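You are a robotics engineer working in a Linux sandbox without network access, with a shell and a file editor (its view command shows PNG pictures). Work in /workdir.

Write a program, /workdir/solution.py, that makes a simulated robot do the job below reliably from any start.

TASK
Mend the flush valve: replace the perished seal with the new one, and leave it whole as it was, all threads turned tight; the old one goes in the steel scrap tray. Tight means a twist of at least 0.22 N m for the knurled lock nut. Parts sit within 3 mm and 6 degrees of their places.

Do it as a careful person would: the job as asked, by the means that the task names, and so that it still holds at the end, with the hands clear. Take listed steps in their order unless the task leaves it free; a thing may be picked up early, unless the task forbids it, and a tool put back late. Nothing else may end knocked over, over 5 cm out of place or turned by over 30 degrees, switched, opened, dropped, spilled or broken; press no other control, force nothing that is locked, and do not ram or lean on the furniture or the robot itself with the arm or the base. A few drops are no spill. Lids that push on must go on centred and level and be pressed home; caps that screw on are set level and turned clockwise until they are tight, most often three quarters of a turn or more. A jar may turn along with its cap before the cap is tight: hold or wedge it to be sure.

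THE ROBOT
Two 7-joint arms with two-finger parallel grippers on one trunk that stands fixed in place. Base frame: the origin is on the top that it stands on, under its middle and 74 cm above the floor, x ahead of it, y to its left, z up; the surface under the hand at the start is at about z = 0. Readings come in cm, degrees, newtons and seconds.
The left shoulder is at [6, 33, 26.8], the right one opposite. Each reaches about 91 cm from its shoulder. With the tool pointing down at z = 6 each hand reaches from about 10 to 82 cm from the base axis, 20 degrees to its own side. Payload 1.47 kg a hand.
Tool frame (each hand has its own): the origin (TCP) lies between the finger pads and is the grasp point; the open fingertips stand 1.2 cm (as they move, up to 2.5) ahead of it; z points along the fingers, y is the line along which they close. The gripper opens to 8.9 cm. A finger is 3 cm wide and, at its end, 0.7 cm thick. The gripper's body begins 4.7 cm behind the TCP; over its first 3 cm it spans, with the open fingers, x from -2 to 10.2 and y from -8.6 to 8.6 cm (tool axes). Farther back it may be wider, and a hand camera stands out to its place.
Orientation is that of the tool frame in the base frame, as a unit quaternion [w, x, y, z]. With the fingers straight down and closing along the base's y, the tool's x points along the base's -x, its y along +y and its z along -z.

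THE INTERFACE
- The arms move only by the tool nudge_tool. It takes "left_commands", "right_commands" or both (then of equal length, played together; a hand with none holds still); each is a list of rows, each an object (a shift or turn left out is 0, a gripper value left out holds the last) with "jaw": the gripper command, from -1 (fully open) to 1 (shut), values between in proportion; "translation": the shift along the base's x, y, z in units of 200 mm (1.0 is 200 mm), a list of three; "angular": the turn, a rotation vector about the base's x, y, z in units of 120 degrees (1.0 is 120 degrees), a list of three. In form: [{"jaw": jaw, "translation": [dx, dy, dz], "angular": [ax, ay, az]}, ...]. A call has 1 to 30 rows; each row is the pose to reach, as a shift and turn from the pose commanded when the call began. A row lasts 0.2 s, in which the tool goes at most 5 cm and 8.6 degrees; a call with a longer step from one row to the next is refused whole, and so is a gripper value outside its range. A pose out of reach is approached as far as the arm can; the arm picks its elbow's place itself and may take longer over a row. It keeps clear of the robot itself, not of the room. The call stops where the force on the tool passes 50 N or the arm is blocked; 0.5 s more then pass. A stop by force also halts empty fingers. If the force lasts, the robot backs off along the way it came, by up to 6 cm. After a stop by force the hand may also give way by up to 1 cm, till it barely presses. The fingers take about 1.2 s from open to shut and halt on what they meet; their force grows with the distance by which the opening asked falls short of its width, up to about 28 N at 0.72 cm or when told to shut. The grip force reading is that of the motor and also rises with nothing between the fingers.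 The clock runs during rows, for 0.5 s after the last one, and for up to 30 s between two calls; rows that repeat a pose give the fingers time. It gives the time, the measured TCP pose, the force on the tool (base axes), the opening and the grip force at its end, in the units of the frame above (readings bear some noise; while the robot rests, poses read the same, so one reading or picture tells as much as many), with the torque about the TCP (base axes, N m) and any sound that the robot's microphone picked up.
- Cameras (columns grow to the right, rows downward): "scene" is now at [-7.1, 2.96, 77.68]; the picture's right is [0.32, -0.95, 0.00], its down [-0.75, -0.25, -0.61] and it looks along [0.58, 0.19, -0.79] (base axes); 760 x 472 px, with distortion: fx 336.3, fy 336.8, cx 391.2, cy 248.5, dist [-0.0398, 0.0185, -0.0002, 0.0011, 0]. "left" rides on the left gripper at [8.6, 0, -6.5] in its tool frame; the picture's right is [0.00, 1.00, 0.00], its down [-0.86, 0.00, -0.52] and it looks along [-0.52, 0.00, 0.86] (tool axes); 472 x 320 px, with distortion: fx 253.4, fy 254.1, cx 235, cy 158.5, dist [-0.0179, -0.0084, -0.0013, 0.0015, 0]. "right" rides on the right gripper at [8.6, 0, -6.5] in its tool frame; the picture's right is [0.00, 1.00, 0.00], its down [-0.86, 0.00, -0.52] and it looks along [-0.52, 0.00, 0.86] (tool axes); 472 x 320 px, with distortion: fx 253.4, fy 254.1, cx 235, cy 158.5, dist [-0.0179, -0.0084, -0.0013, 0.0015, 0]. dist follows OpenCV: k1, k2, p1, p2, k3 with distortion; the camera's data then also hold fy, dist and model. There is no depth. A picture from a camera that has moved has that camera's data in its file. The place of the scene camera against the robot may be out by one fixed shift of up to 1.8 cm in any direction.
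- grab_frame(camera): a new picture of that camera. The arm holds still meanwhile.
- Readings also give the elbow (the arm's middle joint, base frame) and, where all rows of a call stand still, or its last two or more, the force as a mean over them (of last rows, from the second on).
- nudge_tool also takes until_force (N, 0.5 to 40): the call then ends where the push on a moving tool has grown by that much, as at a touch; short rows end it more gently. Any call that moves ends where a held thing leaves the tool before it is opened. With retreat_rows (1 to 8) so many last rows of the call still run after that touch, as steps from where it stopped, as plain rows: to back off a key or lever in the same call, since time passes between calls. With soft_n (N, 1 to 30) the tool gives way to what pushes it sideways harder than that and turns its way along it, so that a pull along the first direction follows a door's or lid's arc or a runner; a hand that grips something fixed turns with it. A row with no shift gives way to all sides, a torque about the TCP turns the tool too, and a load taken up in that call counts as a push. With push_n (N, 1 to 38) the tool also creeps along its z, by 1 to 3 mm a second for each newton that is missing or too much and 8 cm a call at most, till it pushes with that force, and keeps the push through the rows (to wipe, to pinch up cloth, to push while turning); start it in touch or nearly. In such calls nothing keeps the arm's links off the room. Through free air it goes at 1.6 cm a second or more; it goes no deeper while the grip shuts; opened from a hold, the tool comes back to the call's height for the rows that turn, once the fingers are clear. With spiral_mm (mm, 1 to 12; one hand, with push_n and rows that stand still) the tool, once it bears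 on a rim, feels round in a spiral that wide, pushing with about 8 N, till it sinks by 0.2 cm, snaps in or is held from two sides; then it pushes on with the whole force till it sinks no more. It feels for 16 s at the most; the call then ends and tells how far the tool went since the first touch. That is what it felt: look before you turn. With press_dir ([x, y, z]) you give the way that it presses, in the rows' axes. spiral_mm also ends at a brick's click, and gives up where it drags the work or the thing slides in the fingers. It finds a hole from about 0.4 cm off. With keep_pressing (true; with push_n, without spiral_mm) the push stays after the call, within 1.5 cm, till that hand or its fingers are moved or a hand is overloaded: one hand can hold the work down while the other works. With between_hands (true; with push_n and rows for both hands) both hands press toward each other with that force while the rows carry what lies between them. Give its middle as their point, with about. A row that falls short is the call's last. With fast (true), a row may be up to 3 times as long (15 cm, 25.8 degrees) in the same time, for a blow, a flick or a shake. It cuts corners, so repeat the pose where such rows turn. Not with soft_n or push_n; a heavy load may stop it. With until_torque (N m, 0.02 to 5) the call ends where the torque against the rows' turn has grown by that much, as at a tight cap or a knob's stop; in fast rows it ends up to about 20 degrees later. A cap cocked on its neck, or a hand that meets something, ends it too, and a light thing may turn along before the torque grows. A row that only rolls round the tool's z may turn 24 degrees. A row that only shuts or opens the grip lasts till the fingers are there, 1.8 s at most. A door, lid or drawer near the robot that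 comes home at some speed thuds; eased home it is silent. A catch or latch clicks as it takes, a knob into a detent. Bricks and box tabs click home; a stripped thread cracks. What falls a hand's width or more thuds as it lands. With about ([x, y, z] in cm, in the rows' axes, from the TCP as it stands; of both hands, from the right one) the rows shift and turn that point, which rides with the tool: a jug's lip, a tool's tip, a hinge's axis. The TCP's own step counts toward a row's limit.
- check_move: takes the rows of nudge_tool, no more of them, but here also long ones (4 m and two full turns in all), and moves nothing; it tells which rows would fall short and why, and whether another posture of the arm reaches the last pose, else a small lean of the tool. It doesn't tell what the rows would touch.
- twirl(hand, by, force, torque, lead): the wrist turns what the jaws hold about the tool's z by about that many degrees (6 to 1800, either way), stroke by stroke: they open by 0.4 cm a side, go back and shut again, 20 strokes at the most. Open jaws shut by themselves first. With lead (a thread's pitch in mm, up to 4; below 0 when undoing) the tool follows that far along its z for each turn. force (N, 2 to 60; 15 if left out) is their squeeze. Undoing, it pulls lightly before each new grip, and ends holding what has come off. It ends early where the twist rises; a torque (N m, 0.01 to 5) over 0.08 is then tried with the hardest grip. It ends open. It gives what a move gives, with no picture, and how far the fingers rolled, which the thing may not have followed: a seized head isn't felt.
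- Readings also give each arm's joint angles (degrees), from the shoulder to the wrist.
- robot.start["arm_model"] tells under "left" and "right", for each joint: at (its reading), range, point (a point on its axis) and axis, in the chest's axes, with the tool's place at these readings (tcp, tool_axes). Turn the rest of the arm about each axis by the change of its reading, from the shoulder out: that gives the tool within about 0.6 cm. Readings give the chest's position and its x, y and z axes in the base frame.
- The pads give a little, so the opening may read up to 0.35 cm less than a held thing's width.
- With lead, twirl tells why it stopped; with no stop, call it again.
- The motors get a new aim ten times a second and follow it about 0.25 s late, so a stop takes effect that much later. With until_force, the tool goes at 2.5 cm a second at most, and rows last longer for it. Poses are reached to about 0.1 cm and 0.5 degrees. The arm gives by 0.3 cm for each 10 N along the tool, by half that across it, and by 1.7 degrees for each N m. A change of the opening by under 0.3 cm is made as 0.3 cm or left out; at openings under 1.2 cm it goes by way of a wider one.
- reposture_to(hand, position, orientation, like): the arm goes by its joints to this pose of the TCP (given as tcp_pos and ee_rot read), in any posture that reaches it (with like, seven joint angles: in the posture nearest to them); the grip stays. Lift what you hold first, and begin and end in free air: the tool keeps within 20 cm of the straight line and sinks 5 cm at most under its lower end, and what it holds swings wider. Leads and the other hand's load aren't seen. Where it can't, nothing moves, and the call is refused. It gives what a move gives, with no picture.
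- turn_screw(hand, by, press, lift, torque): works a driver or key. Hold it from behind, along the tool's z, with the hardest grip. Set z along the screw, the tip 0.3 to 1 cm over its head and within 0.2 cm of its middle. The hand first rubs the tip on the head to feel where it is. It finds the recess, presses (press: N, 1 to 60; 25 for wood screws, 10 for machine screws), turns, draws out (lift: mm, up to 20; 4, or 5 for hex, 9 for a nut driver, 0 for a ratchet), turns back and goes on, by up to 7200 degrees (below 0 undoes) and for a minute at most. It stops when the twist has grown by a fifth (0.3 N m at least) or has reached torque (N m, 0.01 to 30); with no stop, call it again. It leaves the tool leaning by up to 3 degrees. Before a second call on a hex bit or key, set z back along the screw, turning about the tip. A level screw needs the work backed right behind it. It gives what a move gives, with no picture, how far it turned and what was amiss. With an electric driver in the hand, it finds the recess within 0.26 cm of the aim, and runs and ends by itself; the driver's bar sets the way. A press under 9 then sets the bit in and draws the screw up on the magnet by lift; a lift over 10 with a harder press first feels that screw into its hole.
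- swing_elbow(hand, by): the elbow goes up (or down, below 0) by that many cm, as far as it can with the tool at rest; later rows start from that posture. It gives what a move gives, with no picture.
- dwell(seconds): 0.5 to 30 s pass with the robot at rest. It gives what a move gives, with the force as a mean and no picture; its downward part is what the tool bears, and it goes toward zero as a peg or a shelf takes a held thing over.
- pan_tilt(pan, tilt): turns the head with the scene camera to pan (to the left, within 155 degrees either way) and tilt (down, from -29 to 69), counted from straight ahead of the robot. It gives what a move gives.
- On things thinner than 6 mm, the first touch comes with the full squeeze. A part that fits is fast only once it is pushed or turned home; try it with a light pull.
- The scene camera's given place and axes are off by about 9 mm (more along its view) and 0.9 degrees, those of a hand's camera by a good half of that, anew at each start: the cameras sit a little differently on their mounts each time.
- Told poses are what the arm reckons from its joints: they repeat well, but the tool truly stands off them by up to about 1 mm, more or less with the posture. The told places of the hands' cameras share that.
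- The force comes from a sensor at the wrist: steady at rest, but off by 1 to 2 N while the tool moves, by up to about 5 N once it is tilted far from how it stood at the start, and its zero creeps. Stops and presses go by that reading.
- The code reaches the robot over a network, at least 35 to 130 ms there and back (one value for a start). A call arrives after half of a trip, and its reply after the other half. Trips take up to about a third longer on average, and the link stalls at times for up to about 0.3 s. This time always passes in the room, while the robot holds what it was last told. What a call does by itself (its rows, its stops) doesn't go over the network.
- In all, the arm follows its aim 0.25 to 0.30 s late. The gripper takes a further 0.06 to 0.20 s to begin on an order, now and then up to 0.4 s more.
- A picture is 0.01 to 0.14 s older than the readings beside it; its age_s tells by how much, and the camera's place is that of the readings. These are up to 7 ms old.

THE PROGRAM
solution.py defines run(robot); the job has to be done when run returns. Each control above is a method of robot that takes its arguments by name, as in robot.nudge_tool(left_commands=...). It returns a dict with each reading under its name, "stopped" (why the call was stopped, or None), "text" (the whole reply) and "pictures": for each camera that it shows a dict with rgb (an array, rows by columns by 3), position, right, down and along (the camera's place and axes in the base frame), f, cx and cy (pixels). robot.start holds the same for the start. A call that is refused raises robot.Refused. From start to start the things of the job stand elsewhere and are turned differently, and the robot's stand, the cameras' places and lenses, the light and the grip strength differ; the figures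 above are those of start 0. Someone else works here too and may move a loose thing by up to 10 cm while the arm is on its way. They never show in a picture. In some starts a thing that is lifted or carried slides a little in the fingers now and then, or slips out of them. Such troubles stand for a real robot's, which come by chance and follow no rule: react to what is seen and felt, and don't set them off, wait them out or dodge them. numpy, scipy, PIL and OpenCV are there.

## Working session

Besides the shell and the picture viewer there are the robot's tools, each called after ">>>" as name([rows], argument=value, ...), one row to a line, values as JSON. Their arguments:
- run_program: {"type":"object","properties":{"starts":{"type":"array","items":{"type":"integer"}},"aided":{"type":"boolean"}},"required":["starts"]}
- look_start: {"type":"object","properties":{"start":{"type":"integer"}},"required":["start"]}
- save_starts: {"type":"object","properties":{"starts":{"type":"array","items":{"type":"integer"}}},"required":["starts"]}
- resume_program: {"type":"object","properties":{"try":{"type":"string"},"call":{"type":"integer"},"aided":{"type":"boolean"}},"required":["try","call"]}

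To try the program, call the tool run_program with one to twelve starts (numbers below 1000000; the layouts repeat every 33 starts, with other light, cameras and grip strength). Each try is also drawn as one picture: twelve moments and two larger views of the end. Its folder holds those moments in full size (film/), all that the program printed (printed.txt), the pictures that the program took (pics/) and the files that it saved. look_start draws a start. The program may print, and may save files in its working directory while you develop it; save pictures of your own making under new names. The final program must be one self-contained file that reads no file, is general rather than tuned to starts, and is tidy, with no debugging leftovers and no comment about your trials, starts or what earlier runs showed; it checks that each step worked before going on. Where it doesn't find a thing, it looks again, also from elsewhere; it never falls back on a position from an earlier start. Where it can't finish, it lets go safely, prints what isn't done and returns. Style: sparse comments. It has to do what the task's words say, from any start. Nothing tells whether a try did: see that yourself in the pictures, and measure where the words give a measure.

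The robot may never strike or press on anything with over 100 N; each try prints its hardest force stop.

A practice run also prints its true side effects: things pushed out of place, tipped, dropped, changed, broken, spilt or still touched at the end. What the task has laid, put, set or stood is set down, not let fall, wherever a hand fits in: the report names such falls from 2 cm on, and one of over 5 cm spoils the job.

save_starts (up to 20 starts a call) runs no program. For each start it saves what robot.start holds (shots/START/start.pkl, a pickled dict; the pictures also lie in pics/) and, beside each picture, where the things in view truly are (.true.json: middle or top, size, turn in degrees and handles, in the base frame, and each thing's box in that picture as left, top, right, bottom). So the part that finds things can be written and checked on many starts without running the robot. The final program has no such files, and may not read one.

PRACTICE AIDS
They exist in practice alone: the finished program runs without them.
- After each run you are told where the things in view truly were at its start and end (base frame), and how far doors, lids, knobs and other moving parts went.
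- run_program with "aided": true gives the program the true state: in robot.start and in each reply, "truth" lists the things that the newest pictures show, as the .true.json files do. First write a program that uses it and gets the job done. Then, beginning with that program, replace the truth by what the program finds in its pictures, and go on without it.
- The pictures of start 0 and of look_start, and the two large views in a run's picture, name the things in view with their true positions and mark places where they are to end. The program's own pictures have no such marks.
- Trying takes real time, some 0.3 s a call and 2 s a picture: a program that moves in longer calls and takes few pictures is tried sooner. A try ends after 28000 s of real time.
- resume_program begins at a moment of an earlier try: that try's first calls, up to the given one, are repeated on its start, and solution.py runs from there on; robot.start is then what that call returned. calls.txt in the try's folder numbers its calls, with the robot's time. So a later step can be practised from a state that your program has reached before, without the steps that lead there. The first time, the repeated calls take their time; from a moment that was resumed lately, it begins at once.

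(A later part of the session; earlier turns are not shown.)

```bash
cd /workdir && wc -l src/*.py && cat dev/build.sh && cat src/a_geom.py src/b_arm.py
```

```text
   90 src/a_geom.py
  116 src/b_arm.py
  357 src/c_vision.py
  161 src/d_room.py
  282 src/e_rig.py
  155 src/f_survey.py
  138 src/g_seek.py
  670 src/h_job.py
 1969 total
#!/bin/bash
cd /workdir; cat src/[a-z]_*.py "$@" > solution.py; python3 -m py_compile solution.py && wc -l solution.py
"""Replaces the seal of a flush valve: strips the valve, swaps the seal, rebuilds it and tightens the nut."""
import contextlib
import copy
import itertools

import cv2
import numpy as np
from scipy import ndimage, optimize
from scipy.sparse import csgraph
from scipy.spatial.transform import Rotation

# Lengths are in cm, angles in degrees, forces in N.
UP = np.array([0.0, 0.0, 1.0])
HANDS = ("left", "right")


class Failed(Exception):
    pass


class Setback(Failed):
    """A failure after which the part in hand or in work is taken afresh."""


def turn(vector):
    return Rotation.from_rotvec(vector, degrees=True).as_matrix()


def turn_between(r0, r1):
    return Rotation.from_matrix(r1 @ np.swapaxes(r0, -1, -2)).as_rotvec(degrees=True)


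def from_quat(q):
    return Rotation.from_quat([q[1], q[2], q[3], q[0]]).as_matrix()


def to_quat(r):
    x, y, z, w = Rotation.from_matrix(r).as_quat()
    return [float(w), float(x), float(y), float(z)]


def hand_axes(azimuth, pitch=90.0):
    """Fingers point toward azimuth and down by pitch; the camera trails behind and under them."""
    a, p = np.radians(np.broadcast_arrays(azimuth, pitch))
    z = np.stack([np.cos(a) * np.cos(p), np.sin(a) * np.cos(p), -np.sin(p)], -1)
    x = -np.stack([np.cos(a) * np.sin(p), np.sin(a) * np.sin(p), np.cos(p)], -1)
    return np.stack([x, np.cross(z, x), z], -1)


def heading(azimuth):
    a = np.radians(azimuth)
    return np.stack([np.cos(a), np.sin(a), 0 * a], -1)


def azimuth_of(r):
    return float(np.degrees(np.arctan2(-r[0, 1], r[1, 1])))


def wrap(angle):
    return (angle + 180.0) % 360.0 - 180.0


def at(xy, z):
    return np.array([xy[0], xy[1], z], float)


def norm(v):
    return np.linalg.norm(v, axis=-1)


def best_of(scored):
    return max(scored, key=lambda entry: entry[0])


def poses_at(places, z=0.0, lean=(0.0, 0.0)):
    """A round part's pose is a point and a lean, which is a turn about a level axis."""
    places = np.asarray(places)[..., :2]
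    return np.concatenate([places, np.broadcast_to([z, *lean], places.shape[:-1] + (3,))], -1)


def lean_axes(poses):
    return turn(poses[..., [3, 4, 4]] * [1, 1, 0])


def end_for_end(pose):
    return poses_at(pose, pose[2], pose[3:] * (1 - 180 / norm(pose[3:])))


def posed(poses, points):
    return poses[..., None, :3] + points @ np.swapaxes(lean_axes(poses), -1, -2)


# Link number, then x, y, z from the shoulder with the right arm straight up, then radius.
LINKS = np.array([
    (0, 0, 0, -26, 6.5), (0, -8, 0, -24, 2.5), (0, 0, 0, -18, 5), (1, 0, 0, -9, 5), (1, 0, -1, 0, 5.8),
    (2, 0, 8, 0, 5.5), (2, 0, 8, 7, 5), (2, 0, 4, 12, 5), (2, 0, 0, 16, 5), (3, 0, 0, 22, 5), (3, 5.2, 1, 29.3, 5.5),
    (4, 5.2, -8, 29.3, 5.5), (4, -2.5, -8, 32, 5), (4, -2.5, -2, 36, 5), (4, -2.5, 0, 42, 4.6), (5, -2.5, 0, 48, 4.6),
    (5, -2.5, -4, 55, 4.6), (5, -2.5, -6, 63.5, 4.6), (6, -2.5, 0, 63.5, 4.6), (6, -10.1, 0, 62, 4.8),
    (6, -10.1, 0, 69, 4.6)], float)
MAST = np.array([(0, 0, 2, 5.5), (4.5, 0, 9, 3.2), (-1, 0, 9, 3.6), (-8, 0, 9, 4)]
                + [(1.8 - 0.245 * z, 0, z, 2.2) for z in range(13, 72, 3)], float)
FINGER_CORNER = 1.5


def tip_ahead(opening):
    return np.sqrt(5.5 ** 2 - (opening / 2 - 0.9) ** 2) - 3.0


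def finger_depth(opening, pitch):
    return tip_ahead(opening) * np.sin(np.radians(pitch)) + FINGER_CORNER * abs(np.cos(np.radians(pitch)))


def hand_spheres(opening):
    """The hand in its tool frame; the last four spheres are the fingers."""
    half, tip = opening / 2, tip_ahead(opening)
    body = [(0, 0, -13, 4.3), (8.9, 0, -7.8, 2.0), (5.5, 0, -10.5, 1.5), (-4.2, 0, -9.6, 2.4), (0, 0, -6.5, 2.2)]
    sides = [(2.5, -8.5, 3.2), (3.2 + 0.55 * half, -4.5, 2.2),
             (half + 1.8, tip - 4.2, 1.7), (half + 0.4, tip - 1.4, 1.6)]
    return np.array(body + [(0, s * y, z, r) for y, z, r in sides for s in (-1, 1)], float)


def finger_hulls(opening):
    half, tip = opening / 2 - 0.15, tip_ahead(opening) + 0.2
    profile = [(half, tip), (half + 1.4, tip), (half, -3.5), (half + 3.0, tip - 3.2), (half + 6.5, -3.5)]
    return [np.array([(x, side * y, z) for y, z in profile for x in (-1.7, 1.7)]) for side in (-1, 1)]


class Kinematics:
    """One arm as a chain of turns about the axes of its straight-up posture."""

    def __init__(self, start, hand):
        model = start["arm_model"][hand]
        chest, origin = np.array(start["chest axes"]).T, np.array(start["chest position"])
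        points = np.array(model["point"]) @ chest.T + origin
        axes = np.array(model["axis"]) @ chest.T
        axes /= norm(axes)[:, None]
        tcp, tool = chest @ model["tcp"] + origin, chest @ np.array(model["tool_axes"]).T
        for i in range(6, -1, -1):
            r = turn(-model["at"][i] * axes[i])
            points[i + 1:] = (points[i + 1:] - points[i]) @ r.T + points[i]
            axes[i + 1:] = axes[i + 1:] @ r.T
            tcp, tool = r @ (tcp - points[i]) + points[i], r @ tool
        self.points, self.axes, self.tcp = points, axes, tcp
        self.tool = Rotation.from_matrix(tool).as_matrix()
        self.low, self.high = np.array(model["range"]).T
        self.shoulder, self.side = points[0], float(np.sign(axes[0, 2]))
        self.cross = np.array([np.cross(np.eye(3), a) for a in axes])

    def frames(self, q):
        angle = np.radians(q)[..., None, None]
        steps = np.eye(3) + np.sin(angle) * self.cross + (1 - np.cos(angle)) * (self.cross @ self.cross)
        shifts = self.points - (steps @ self.points[:, :, None])[..., 0]
        rs = np.empty(q.shape[:-1] + (8, 3, 3))
        ts = np.zeros(q.shape[:-1] + (8, 3))
        rs[..., 0, :, :] = np.eye(3)
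        for i in range(7):
            r = rs[..., i, :, :]
            rs[..., i + 1, :, :] = r @ steps[..., i, :, :]
            ts[..., i + 1, :] = ts[..., i, :] + (r @ shifts[..., i, :, None])[..., 0]
        return rs, ts

    def pose(self, q):
        rs, ts = self.frames(np.asarray(q, float))
        return rs[..., 7, :, :] @ self.tcp + ts[..., 7, :], rs[..., 7, :, :] @ self.tool

    def levers(self, q):
        """TCP, tool axes, and for each joint how its turn shifts and turns the tool."""
        rs, ts = self.frames(q)
        tcp = rs[:, 7] @ self.tcp + ts[:, 7]
        axes = (rs[:, :7] @ self.axes[:, :, None])[..., 0]
        points = (rs[:, :7] @ self.points[:, :, None])[..., 0] + ts[:, :7]
        return tcp, rs[:, 7] @ self.tool, np.cross(axes, tcp[:, None] - points), axes

    def give(self, q):
        """How far the downward hand yields for each newton on it: the joints' share and its own."""
        shifts = self.levers(q[None])[2][0]
        return 1.24e-5 * shifts.T @ shifts + np.diag([0.017, 0.017, 0.026])

    def solve(self, q, p, r, rounds=25, swivel=None):
        """Damped least squares from postures q to poses (p, r); swivel is the third joint's wanted angle."""
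        q = np.array(q, float)
        for k in range(rounds + 1):
            tcp, tool, shifts, axes = self.levers(q)
            error = np.hstack([(p - tcp) / 30, np.radians(turn_between(tool, r))])
            if k == rounds or (swivel is None and np.abs(error).max() < 1e-3):
                return q, norm(error) < 5e-3
            jac = np.concatenate([shifts / 30, axes], -1).transpose(0, 2, 1)
            if swivel is not None:
                jac = np.concatenate([jac, np.broadcast_to(np.eye(7)[2], (len(q), 1, 7))], 1)
                error = np.hstack([error, np.radians(swivel - q[:, 2])[:, None]])
            gram = jac @ jac.transpose(0, 2, 1) + 1e-3 * np.eye(jac.shape[1])
            step = (jac.transpose(0, 2, 1) @ np.linalg.solve(gram, error[..., None]))[..., 0]
            step *= np.minimum(1, 0.5 / (np.abs(step).max(1, keepdims=True) + 1e-9))
            q += np.degrees(step)
            q[:, :6] = np.clip(q[:, :6], self.low[:6], self.high[:6])

    def spheres(self, q, opening):
        """Spheres (x, y, z, radius) that cover the arm's links and then the hand."""
        rs, ts = self.frames(np.asarray(q, float))
        link = LINKS[:, 0].astype(int)
        local = np.vstack([self.shoulder + LINKS[:, 1:4] * [1, self.side, 1],
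                           self.tcp + hand_spheres(opening)[:, :3] @ self.tool.T])
        link = np.concatenate([link, np.full(len(local) - len(link), 7)])
        centres = (rs[..., link, :, :] @ local[:, :, None])[..., 0] + ts[..., link, :]
        radii = np.concatenate([LINKS[:, 4], hand_spheres(opening)[:, 3]])
        return np.concatenate([centres, np.broadcast_to(radii[:, None], centres.shape[:-1] + (1,))], -1)
```

```bash
cd /workdir && cat src/e_rig.py
```

```text
def sphere_gap(a, b):
    """Least gap from any sphere of a (..., m, 4) to any of b (..., n, 4)."""
    square = (a[..., :3] ** 2).sum(-1)[..., None] + (b[..., :3] ** 2).sum(-1)[..., None, :] \
        - 2 * a[..., :3] @ np.swapaxes(b[..., :3], -1, -2)
    return (np.sqrt(np.maximum(square, 0)) - a[..., 3, None] - b[..., None, :, 3]).min((-1, -2))


class Way:
    """A checked run of hand poses at one azimuth, with the postures that the arm will take."""

    def __init__(self, azimuth, postures, cost):
        self.azimuth, self.postures, self.cost = azimuth, postures, cost


class Rig:
    """Readings, pictures, straight moves and planned travel of both arms."""

    def __init__(self, robot):
        self.robot, self.state = robot, dict(robot.start)
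        self.arms = {hand: Kinematics(robot.start, hand) for hand in HANDS}
        self.palettes = {camera: Palette() for camera in HANDS + ("scene",)}
        self.mounts = {camera: np.zeros(6) for camera in self.palettes}
        self.room, self.things = Room(), []
        self.hand, self.load = "left", None
        self.aims = {hand: (self.position(hand), self.axes(hand)) for hand in HANDS}
        self.random = np.random.default_rng(0)

    def call(self, control, **arguments):
        reply = getattr(self.robot, control)(**arguments)
        self.state.update(reply)
        return reply

    def read(self, name, hand=None):
        return np.array(self.state[f"{hand or self.hand}_{name}"], float)

    def position(self, hand=None):
        return self.read("tcp_pos", hand)

    def axes(self, hand=None):
        return from_quat(self.read("ee_rot", hand))

    def posture(self, hand=None):
        return self.read("joint angles", hand)

    def opening(self, hand=None):
        return float(self.read("opening", hand))

    def push(self):
        return self.read("force")[2]

    def give(self, force):
        return self.arms[self.hand].give(self.posture()) @ force

    @property
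    def aim(self):
        return self.aims[self.hand][0]

    def note_aim(self, position, axes, stopped):
        """Rows count from the commanded pose, which is the one asked for unless the arm didn't get there."""
        yielded = self.give(self.read("force")) * (not stopped)
        if stopped or norm(self.position() - position) > 0.3 + 1.3 * norm(yielded) \
                or norm(turn_between(axes, self.axes())) > 3.5:
            position, axes = self.position() - yielded * (norm(self.read("force")) > 5), self.axes()
        self.aims[self.hand] = position, axes

    def body(self, hand):
        return self.arms[hand].spheres(self.posture(hand), self.opening(hand))

    def other(self):
        return HANDS[1 - HANDS.index(self.hand)]

    def view(self, camera, picture):
        spheres = [MAST[:-2]] + [self.body(hand)[:len(LINKS) if hand == camera else None] for hand in HANDS]
        hulls = []
        if camera != "scene":
            hulls = finger_hulls(self.opening(camera))
            if self.load and camera == self.hand:
                hulls += self.load.hulls()
            hulls = [self.position(camera) + hull @ self.axes(camera).T for hull in hulls]
        return View(picture, self.palettes[camera], self.mounts[camera], np.vstack(spheres), hulls)

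    def look(self, camera=None):
        camera = camera or self.hand
        return self.view(camera, self.call("grab_frame", camera=camera)["pictures"][camera])

    def rows(self, rows, **options):
        """Plays (shift, turn, opening or None) rows; tells whether the call was stopped."""
        commands = []
        for shift, rotation, width in rows:
            commands.append({"translation": (np.ones(3) * shift / 20).tolist(),
                             "angular": (np.ones(3) * rotation / 120).tolist()})
            if width is not None:
                commands[-1]["jaw"] = float(np.clip(1 - 2 * width / 8.9, -1, 1))
        stopped = bool(self.call("nudge_tool", **{self.hand + "_commands": commands}, **options)["stopped"])
        self.note_aim(self.aim + rows[-1][0], turn(np.ones(3) * rows[-1][1]) @ self.aims[self.hand][1], stopped)
        self.check_load()
        return stopped

    def grip(self, width):
        self.rows([(0, 0, width)])

    def move(self, position, axes=None, width=None, step=4.0, **options):
        shift = position - self.aim
        rotation = np.zeros(3) if axes is None else turn_between(self.aims[self.hand][1], axes)
        count = int(np.clip(np.ceil(max(norm(shift) / step, norm(rotation) / 8.0)), 1, 30))
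        return self.rows([(shift * k / count, rotation * k / count, width) for k in range(1, count + 1)], **options)

    def go_to_height(self, z, **options):
        return self.move(at(self.aim, z), **options)

    def clearance(self, q, opening, skip=(), alone=False):
        """For each posture the least room to spare, and how far the arm stands out over the table's edge."""
        arm = self.arms[self.hand]
        spheres = arm.spheres(q, opening)
        moving, outer = spheres[..., 5:, :], spheres[..., 17:, :]
        lowest = (moving[..., :-4, 2] - moving[..., :-4, 3]).min(-1)
        if self.load:
            p, r = arm.pose(q)
            held = self.load.spheres()
            centres = p[..., None, :] + held[:, :3] @ np.swapaxes(r, -1, -2)
            held = np.concatenate([centres, np.broadcast_to(held[:, 3:], centres.shape[:-1] + (1,))], -1)
            moving, outer = np.concatenate([moving, held], -2), np.concatenate([outer, held], -2)
        overhang = (self.room.beyond(moving) + moving[..., 3]).max(-1)
        gaps = [8 * lowest, 28 - overhang, self.room.gap(moving[..., 3:, :]).min(-1) - 1.0,
                np.minimum(q - arm.low, arm.high - q).min(-1) - 4,
                sphere_gap(moving, MAST) - 1.2, sphere_gap(outer, spheres[..., :9, :]) - 0.8,
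                sphere_gap(moving, self.body(self.other())[:5 if alone else None]) - 3.0]
        gaps += [thing.gap(moving).min(-1) - 0.8 for thing in self.things if thing not in skip]
        return np.min(gaps, 0), overhang

    def reach(self, points, axes):
        """Postures for the poses, with the elbow upright and swung to either side: (pose numbers, postures)."""
        arm = self.arms[self.hand]
        wrist = points - 24.7 * axes[..., 2] - arm.shoulder
        seeds = np.tile([0.0, -10, 0, 110, 0, 80, 0], (len(points), 1))
        seeds[:, 0] = arm.side * np.degrees(np.arctan2(wrist[:, 1], wrist[:, 0]))
        seeds[:, 6] = turn_between(np.swapaxes(axes, 1, 2), np.swapaxes(arm.pose(seeds)[1], 1, 2))[:, 2] * arm.side
        upright = arm.solve(seeds, points, axes, 14, swivel=0.0)[0]
        swung = np.vstack([upright + [-s, 0, s, 0, 0, 0, 0] for s in (0, -35, 35)])
        q, good = arm.solve(swung, np.tile(points, (3, 1)), np.tile(axes, (3, 1, 1)), 12)
        q[:, 6] = wrap(q[:, 6])
        return np.flatnonzero(good) % len(points), q[good]

    def ways(self, keys, azimuths, opening, skip=(), alone=False, spin=np.eye(3)):
        """Ways through keys of (point, distance behind it, distance aside, pitch), cheapest first."""
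        arm, azimuths = self.arms[self.hand], np.asarray(azimuths, float)
        keys = np.array([[*point, *rest] for point, *rest in keys])
        steps = [keys[0]]
        for a, b in zip(keys, keys[1:]):
            count = int(np.ceil(max(norm(b[:5] - a[:5]) / 4.5, abs(b[5] - a[5]) / 12, 1)))
            steps += list(np.linspace(a, b, count + 1)[1:])

        def poses(step):
            points = step[:3] - step[3] * heading(azimuths) + step[4] * heading(azimuths + 90)
            return points, spin @ hand_axes(azimuths, step[5])

        index, q = self.reach(*poses(steps[0])) if len(azimuths) else ([], None)
        if not len(index):
            return []
        azimuths, postures, good = azimuths[index], [q], np.ones(len(q), bool)
        for step in steps[1:]:
            q, reached = arm.solve(q, *poses(step), 6)
            good &= reached & (np.abs(q - postures[-1]).max(1) < 35) & (q[:, 3] > 25)
            postures.append(q)
        postures = np.stack(postures, 1)
        gap, overhang = self.clearance(postures, opening, skip, alone)
        gap = gap.min(1)
        cost = 6 * (4 - np.minimum(gap, 4)) + 30 * (gap < 0) + 0.25 * np.maximum(overhang.max(1) - 8, 0) \
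            + np.abs(postures[:, 0] - self.posture()).max(1) / 50 + np.abs(postures[:, 0, 2]) / 20
        return [Way(azimuths[i], postures[i], cost[i]) for i in np.argsort(cost) if good[i] and gap[i] > -0.7]

    def roll_room(self, q, sign, opening, skip, alone=False):
        """How far the hand can roll about the vertical from each of the postures q."""
        arm, postures, good = self.arms[self.hand], [q], [np.ones(len(q), bool)]
        p, r = arm.pose(q)
        while good[-1].any():
            angle = sign * 10.0 * len(postures)
            q, reached = arm.solve(q, p, turn(angle * UP) @ r, 3)
            postures.append(q)
            # The arm may leave more of the roll to its last joint than this solution does.
            wrist = 0.4 * q[:, 6] + 0.6 * (postures[0][:, 6] - angle * arm.side)
            swing = np.abs(q - postures[0])[:, :6].max(1)
            good.append(good[-1] & reached & (wrist * sign * arm.side > -170) & (swing < 45))
        postures, good = np.array(postures), np.array(good)
        gap = np.full(good.shape, -np.inf)
        gap[good] = self.clearance(postures[good], opening, skip, alone)[0]
        return 10.0 * (np.argmax(gap < np.minimum(0, gap[0] - 0.05), 0) - 1)

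    def waypoints(self, ends):
        """Postures above the two ends, and others strewn between those."""
        arm, raised, levels = self.arms[self.hand], ends, []
        points, axes = arm.pose(ends)
        for z in (14, 20, 27, 35, 42, 50):
            lifted, good = arm.solve(raised, np.maximum(points, [-1e3, -1e3, z]), axes, 15)
            raised = np.where(good[:, None], lifted, raised)
            levels.append(raised)
        pairs = np.array(levels)[self.random.integers(0, len(levels), 500)]
        strewn = pairs[:, 0] + self.random.uniform(0, 1, (500, 1)) * (pairs[:, 1] - pairs[:, 0])
        strewn += self.random.normal(0, [16, 16, 16, 16, 12, 12, 35], strewn.shape)
        return np.vstack([np.unique(np.vstack(levels).round(), axis=0), strewn])

    def route(self, goal):
        """The quickest chain of straight joint moves that keeps clear, or None."""
        arm, opening = self.arms[self.hand], self.opening()
        ends = np.array([self.posture(), goal])
        needed = min(self.clearance(ends, opening)[0].min() - 0.15, 1.5)
        flattest = max(arm.pose(ends)[1][:, 2, 2].max() + 0.15, -0.5)

        def passable(a, b):
            line = np.linspace(a, b, int(np.abs(b - a).max() / 3) + 2)
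            p, r = arm.pose(line)
            if p[:, 2].min() < min(p[0, 2], p[-1, 2]) - 3 or r[:, 2, 2].max() > flattest:
                return False
            return self.clearance(line, opening)[0].min() >= needed

        if passable(*ends):
            return [goal]
        nodes = self.waypoints(ends)
        usable = (self.clearance(nodes, opening)[0] > needed + 0.1) & (arm.pose(nodes)[1][:, 2, 2] < flattest - 0.1)
        nodes = np.vstack([ends, nodes[usable][:90]])
        apart = np.abs(nodes[:, None] - nodes)
        cost = 40 + apart.max(-1) + 0.1 * apart.sum(-1)
        cost[0, 1] = cost[1, 0] = 0
        checked = set()
        for _ in range(1200):
            before = csgraph.dijkstra(cost, indices=1, return_predecessors=True)[1]
            if before[0] < 0:
                return None
            path = [0]
            while path[-1] != 1:
                path.append(before[path[-1]])
            for i, k in sorted(set(zip(path, path[1:])) - checked):
                if not passable(nodes[i], nodes[k]):
                    cost[i, k] = cost[k, i] = 0
                    break
                checked.add((i, k))
            else:
                return list(nodes[path[1:]])
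        return None

    def travel(self, goal):
        """Goes to a posture by the joints; tells whether it got there."""
        arm, route = self.arms[self.hand], self.route(goal)
        if route is None:
            return False
        while route:
            start = self.posture()
            p = arm.pose(np.linspace(start, route[0], 9))[0]
            if norm(p - np.linspace(p[0], p[-1], 9)).max() > 17:
                route.insert(0, (start + route[0]) / 2)
                continue
            q = route.pop(0)
            if np.abs(q - start).max() < 0.5:
                continue
            p, r = arm.pose(q)
            try:
                reply = self.call("reposture_to", hand=self.hand, position=p.tolist(), orientation=to_quat(r),
                                  like=q.tolist())
            except self.robot.Refused:
                if np.abs(q - start).max() < 20:
                    return False
                route[:0] = [(start + q) / 2, q]
                continue
            self.note_aim(p, r, bool(reply["stopped"]))
            self.check_load()
            if reply["stopped"] or norm(self.position() - p) > 1.0:
                return False
        return True

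    def enter(self, ways):
        for way in ways[:6]:
            if self.travel(way.postures[0]):
                return way
        return None

    def check_load(self):
        if self.load and self.opening() < self.load.width - 0.7:
            part, self.load = self.load, None
            part.place = self.position()[:2]
            raise Setback(f"the {part.name} slipped out of the fingers")
```

```bash
cd /workdir && cat src/g_seek.py
```

```text
class Seeker(Survey):
    """Measures things from close by, and looks for those that have been moved or have fallen."""

    def open_places(self, thing, centre, reach, step):
        places = grid_around(centre, reach, step)
        free = self.room.is_open(places)
        taken = [(foot[:2], foot[3] + 1) for foot in self.footings()]
        taken += [(t.place, min(t.radius, 2.9) + 1) for t in self.things if t not in (thing, self.board, self.tray)]
        for place, radius in taken:
            free &= norm(places - place) > radius
        return places[free]

    def others(self, thing):
        return [t for t in self.things if t is not thing and t is not self.board]

    def in_tray(self, poses):
        return self.tray.beyond(poses) < 0

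    def locate(self, thing, view=None, reach=13.0):
        """Looks for a standing thing around its last known place and measures where it stands."""
        view = view or self.look()
        if thing is self.tray:
            score, place, yaw = view.find_tray(self.open_places(thing, thing.place, reach, 0.6), self.room)
            if score > 0.7:
                thing.place, self.tray.yaw = place, yaw
            return score > 0.7
        view.expect(self.others(thing))
        poses = poses_at(self.open_places(thing, thing.place, reach, 0.4))
        best = least = 0.55 if view.mount.any() else 0.42
        for colour, sharpness, pose in matches(view, thing.shape, poses, 3):
            if colour * sharpness > best:
                best, thing.place = colour * sharpness, pose[:2]
        return best > least

    def face(self, place):
        x, y, z = at(place, 0) - self.robot.start["pictures"]["scene"]["position"]
        tilt = np.degrees(np.arctan2(-z, np.hypot(x, y)))
        self.call("pan_tilt", pan=float(np.clip(np.degrees(np.arctan2(y, x)), -150, 150)), tilt=float(min(tilt, 68)))

    def scout(self, near, count):
        """Yields views of the table from high up, first those that show most around the place."""
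        points = poses_at(self.open_places(None, near, 50, 3.0))[:, :3]
        points = np.vstack([points, at(near, 0) + ring(2, 8, 8)])
        weights = np.exp(-norm(points[:, :2] - near) / 9)
        postures = self.high_postures(102.0, AROUND[::3])
        for _ in range(count):
            for option in sorted(self.lookouts(postures, points, weights), key=lambda o: -o[0])[:8]:
                postures = postures[np.abs(postures - option[3]).max(1) > 1]
                if self.travel(option[3]):
                    view = self.look()
                    weights[view.pixels(points[:, None] + ring(4, 2, 6))[1].all(1)] *= 0.08
                    yield view
                    break

    def close_views(self, place, top):
        views, azimuths = [], AROUND[::2]
        for _ in range(2):
            for above, behind, pitch in ((9, 0, 90), (18, 0, 90), (12, 6, 65), (20, 12, 60)):
                way = self.enter(self.ways([(at(place, top + above), behind, 0.0, pitch)], azimuths, self.opening()))
                if way:
                    views.append(self.look())
                    azimuths = azimuths[np.abs(wrap(azimuths - way.azimuth)) > (80 if pitch == 90 else 50)]
                    break
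        return views

    def search(self, thing):
        for view in self.scout(thing.place, 6):
            if self.locate(thing, view, 24.0):
                thing.just_found = True
                return
        raise Setback(f"the {thing.name} can't be found")

    def resting_poses(self, part, centre, reach):
        """Sets of poses: standing on the table, lying on it, sitting on the rod, hanging on it."""
        half, places = part.length / 2, self.open_places(part, centre, reach, 0.6 if part.length < 2 else 1.0)
        kinds = [poses_at(places, half)]
        if not part.thin:
            azimuths = range(0, 180, 30) if half < 1 else range(0, 360, 20)
            kinds.append(np.vstack([poses_at(places, part.radius, 90 * heading(a)[:2]) for a in azimuths]))
        for poses in kinds:
            poses[:, 2] += TRAY_FLOOR * self.in_tray(poses) + BOARD_TOP * (norm(poses[:, :2] - self.board.place) < 5.8)
        if part.seated is not OLD_SEAL and norm(self.valve.place - centre) < reach:
            heights = np.arange(part.seat, ROD_TOP + 0.5, 0.5) + half
            kinds.append(np.array([poses_at(self.valve.place, z) for z in heights]))
            if half > 1:
                scatter = self.random.uniform(-1, 1, (12000, 5)) * [6, 6, 6, 70, 70]
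                kinds.append(poses_at(self.valve.place, 13) + scatter)
        return kinds

    def sightings(self, part, view):
        """Poses in which the part may show in the picture, the likeliest first."""
        found = []
        for poses in self.resting_poses(part, part.place, 45.0):
            found += [(colour * sharpness - 0.003 * norm(pose[:2] - part.place), pose) for colour, sharpness, pose
                      in matches(view, part.guises[0], poses[view.pixels(poses[:, :3])[1]], 6)]
        return sorted(found, key=lambda sighting: -sighting[0])

    def fit_part(self, part, views, centre):
        """The pose of the part's middle that best explains the views: (score, pose, guise)."""
        first, trials, fits = part.guises[0], [], [(0.0, None, None)]
        for poses in self.resting_poses(part, centre, 10.0):
            for rank, rest in enumerate(peaks(poses, likeness(views, first, poses), 0.4, 4)):
                level = not rest[3:].any()
                trials.append((first, views[0].snap(first, rest, 1.2), [0, 1] if level else [0, 1, 3, 4]))
                starts = [(first, rest)] if level or rank or part.length < 4 else variants(part.guises, rest)
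                if len(views) > 1:
                    trials += [(shape, fit_colours(views, shape, pose, self.random), [0, 1, 2, 3, 4])
                               for shape, pose in starts]
                else:
                    trials += [(shape, pose, [0, 1, 3, 4]) for shape, pose in starts[1:]]
        for shape, pose, free in trials:
            pose, sharpness = fit_edges(views, shape, pose, free, (8, 5, 3, 2))
            fits.append((sharpness * likeness(views, shape, pose[None])[0] + 0.05 * (len(free) == 2), pose, shape))
        return best_of(fits)

    def hunt(self, part, least):
        """Looks for a part that may stand, lie or lean anywhere; gives its pose, or None, and its guise."""
        dismissed = []
        for view in self.scout(part.place, 8):
            view.expect(self.others(part))
            guesses = [pose for score, pose in self.sightings(part, view)
                       if score > 0.4 and sum(norm(pose[:2] - place) < 4 for place in dismissed) < 2]
            for guess in guesses[:1]:
                size = np.hypot(part.radius, part.length / 2)
                self.things.append(Thing(part.name, [(size, 0.0, max(guess[2] + size, part.length), None)], guess[:2]))
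                views = self.close_views(guess, self.things[-1].top)
                self.things.pop()
                for close in views:
                    close.expect(self.others(part))
                score, pose, guise = self.fit_part(part, views, guess[:2]) if views else (0, None, None)
                # The tray's walls hide much of what has fallen into it.
                boxed = score and self.in_tray(pose) and norm(part.place - self.tray.place) < 16
                if score > (0.45 if boxed else least):
                    return pose, guise
                dismissed.append(guess[:2])
        return None, None
```

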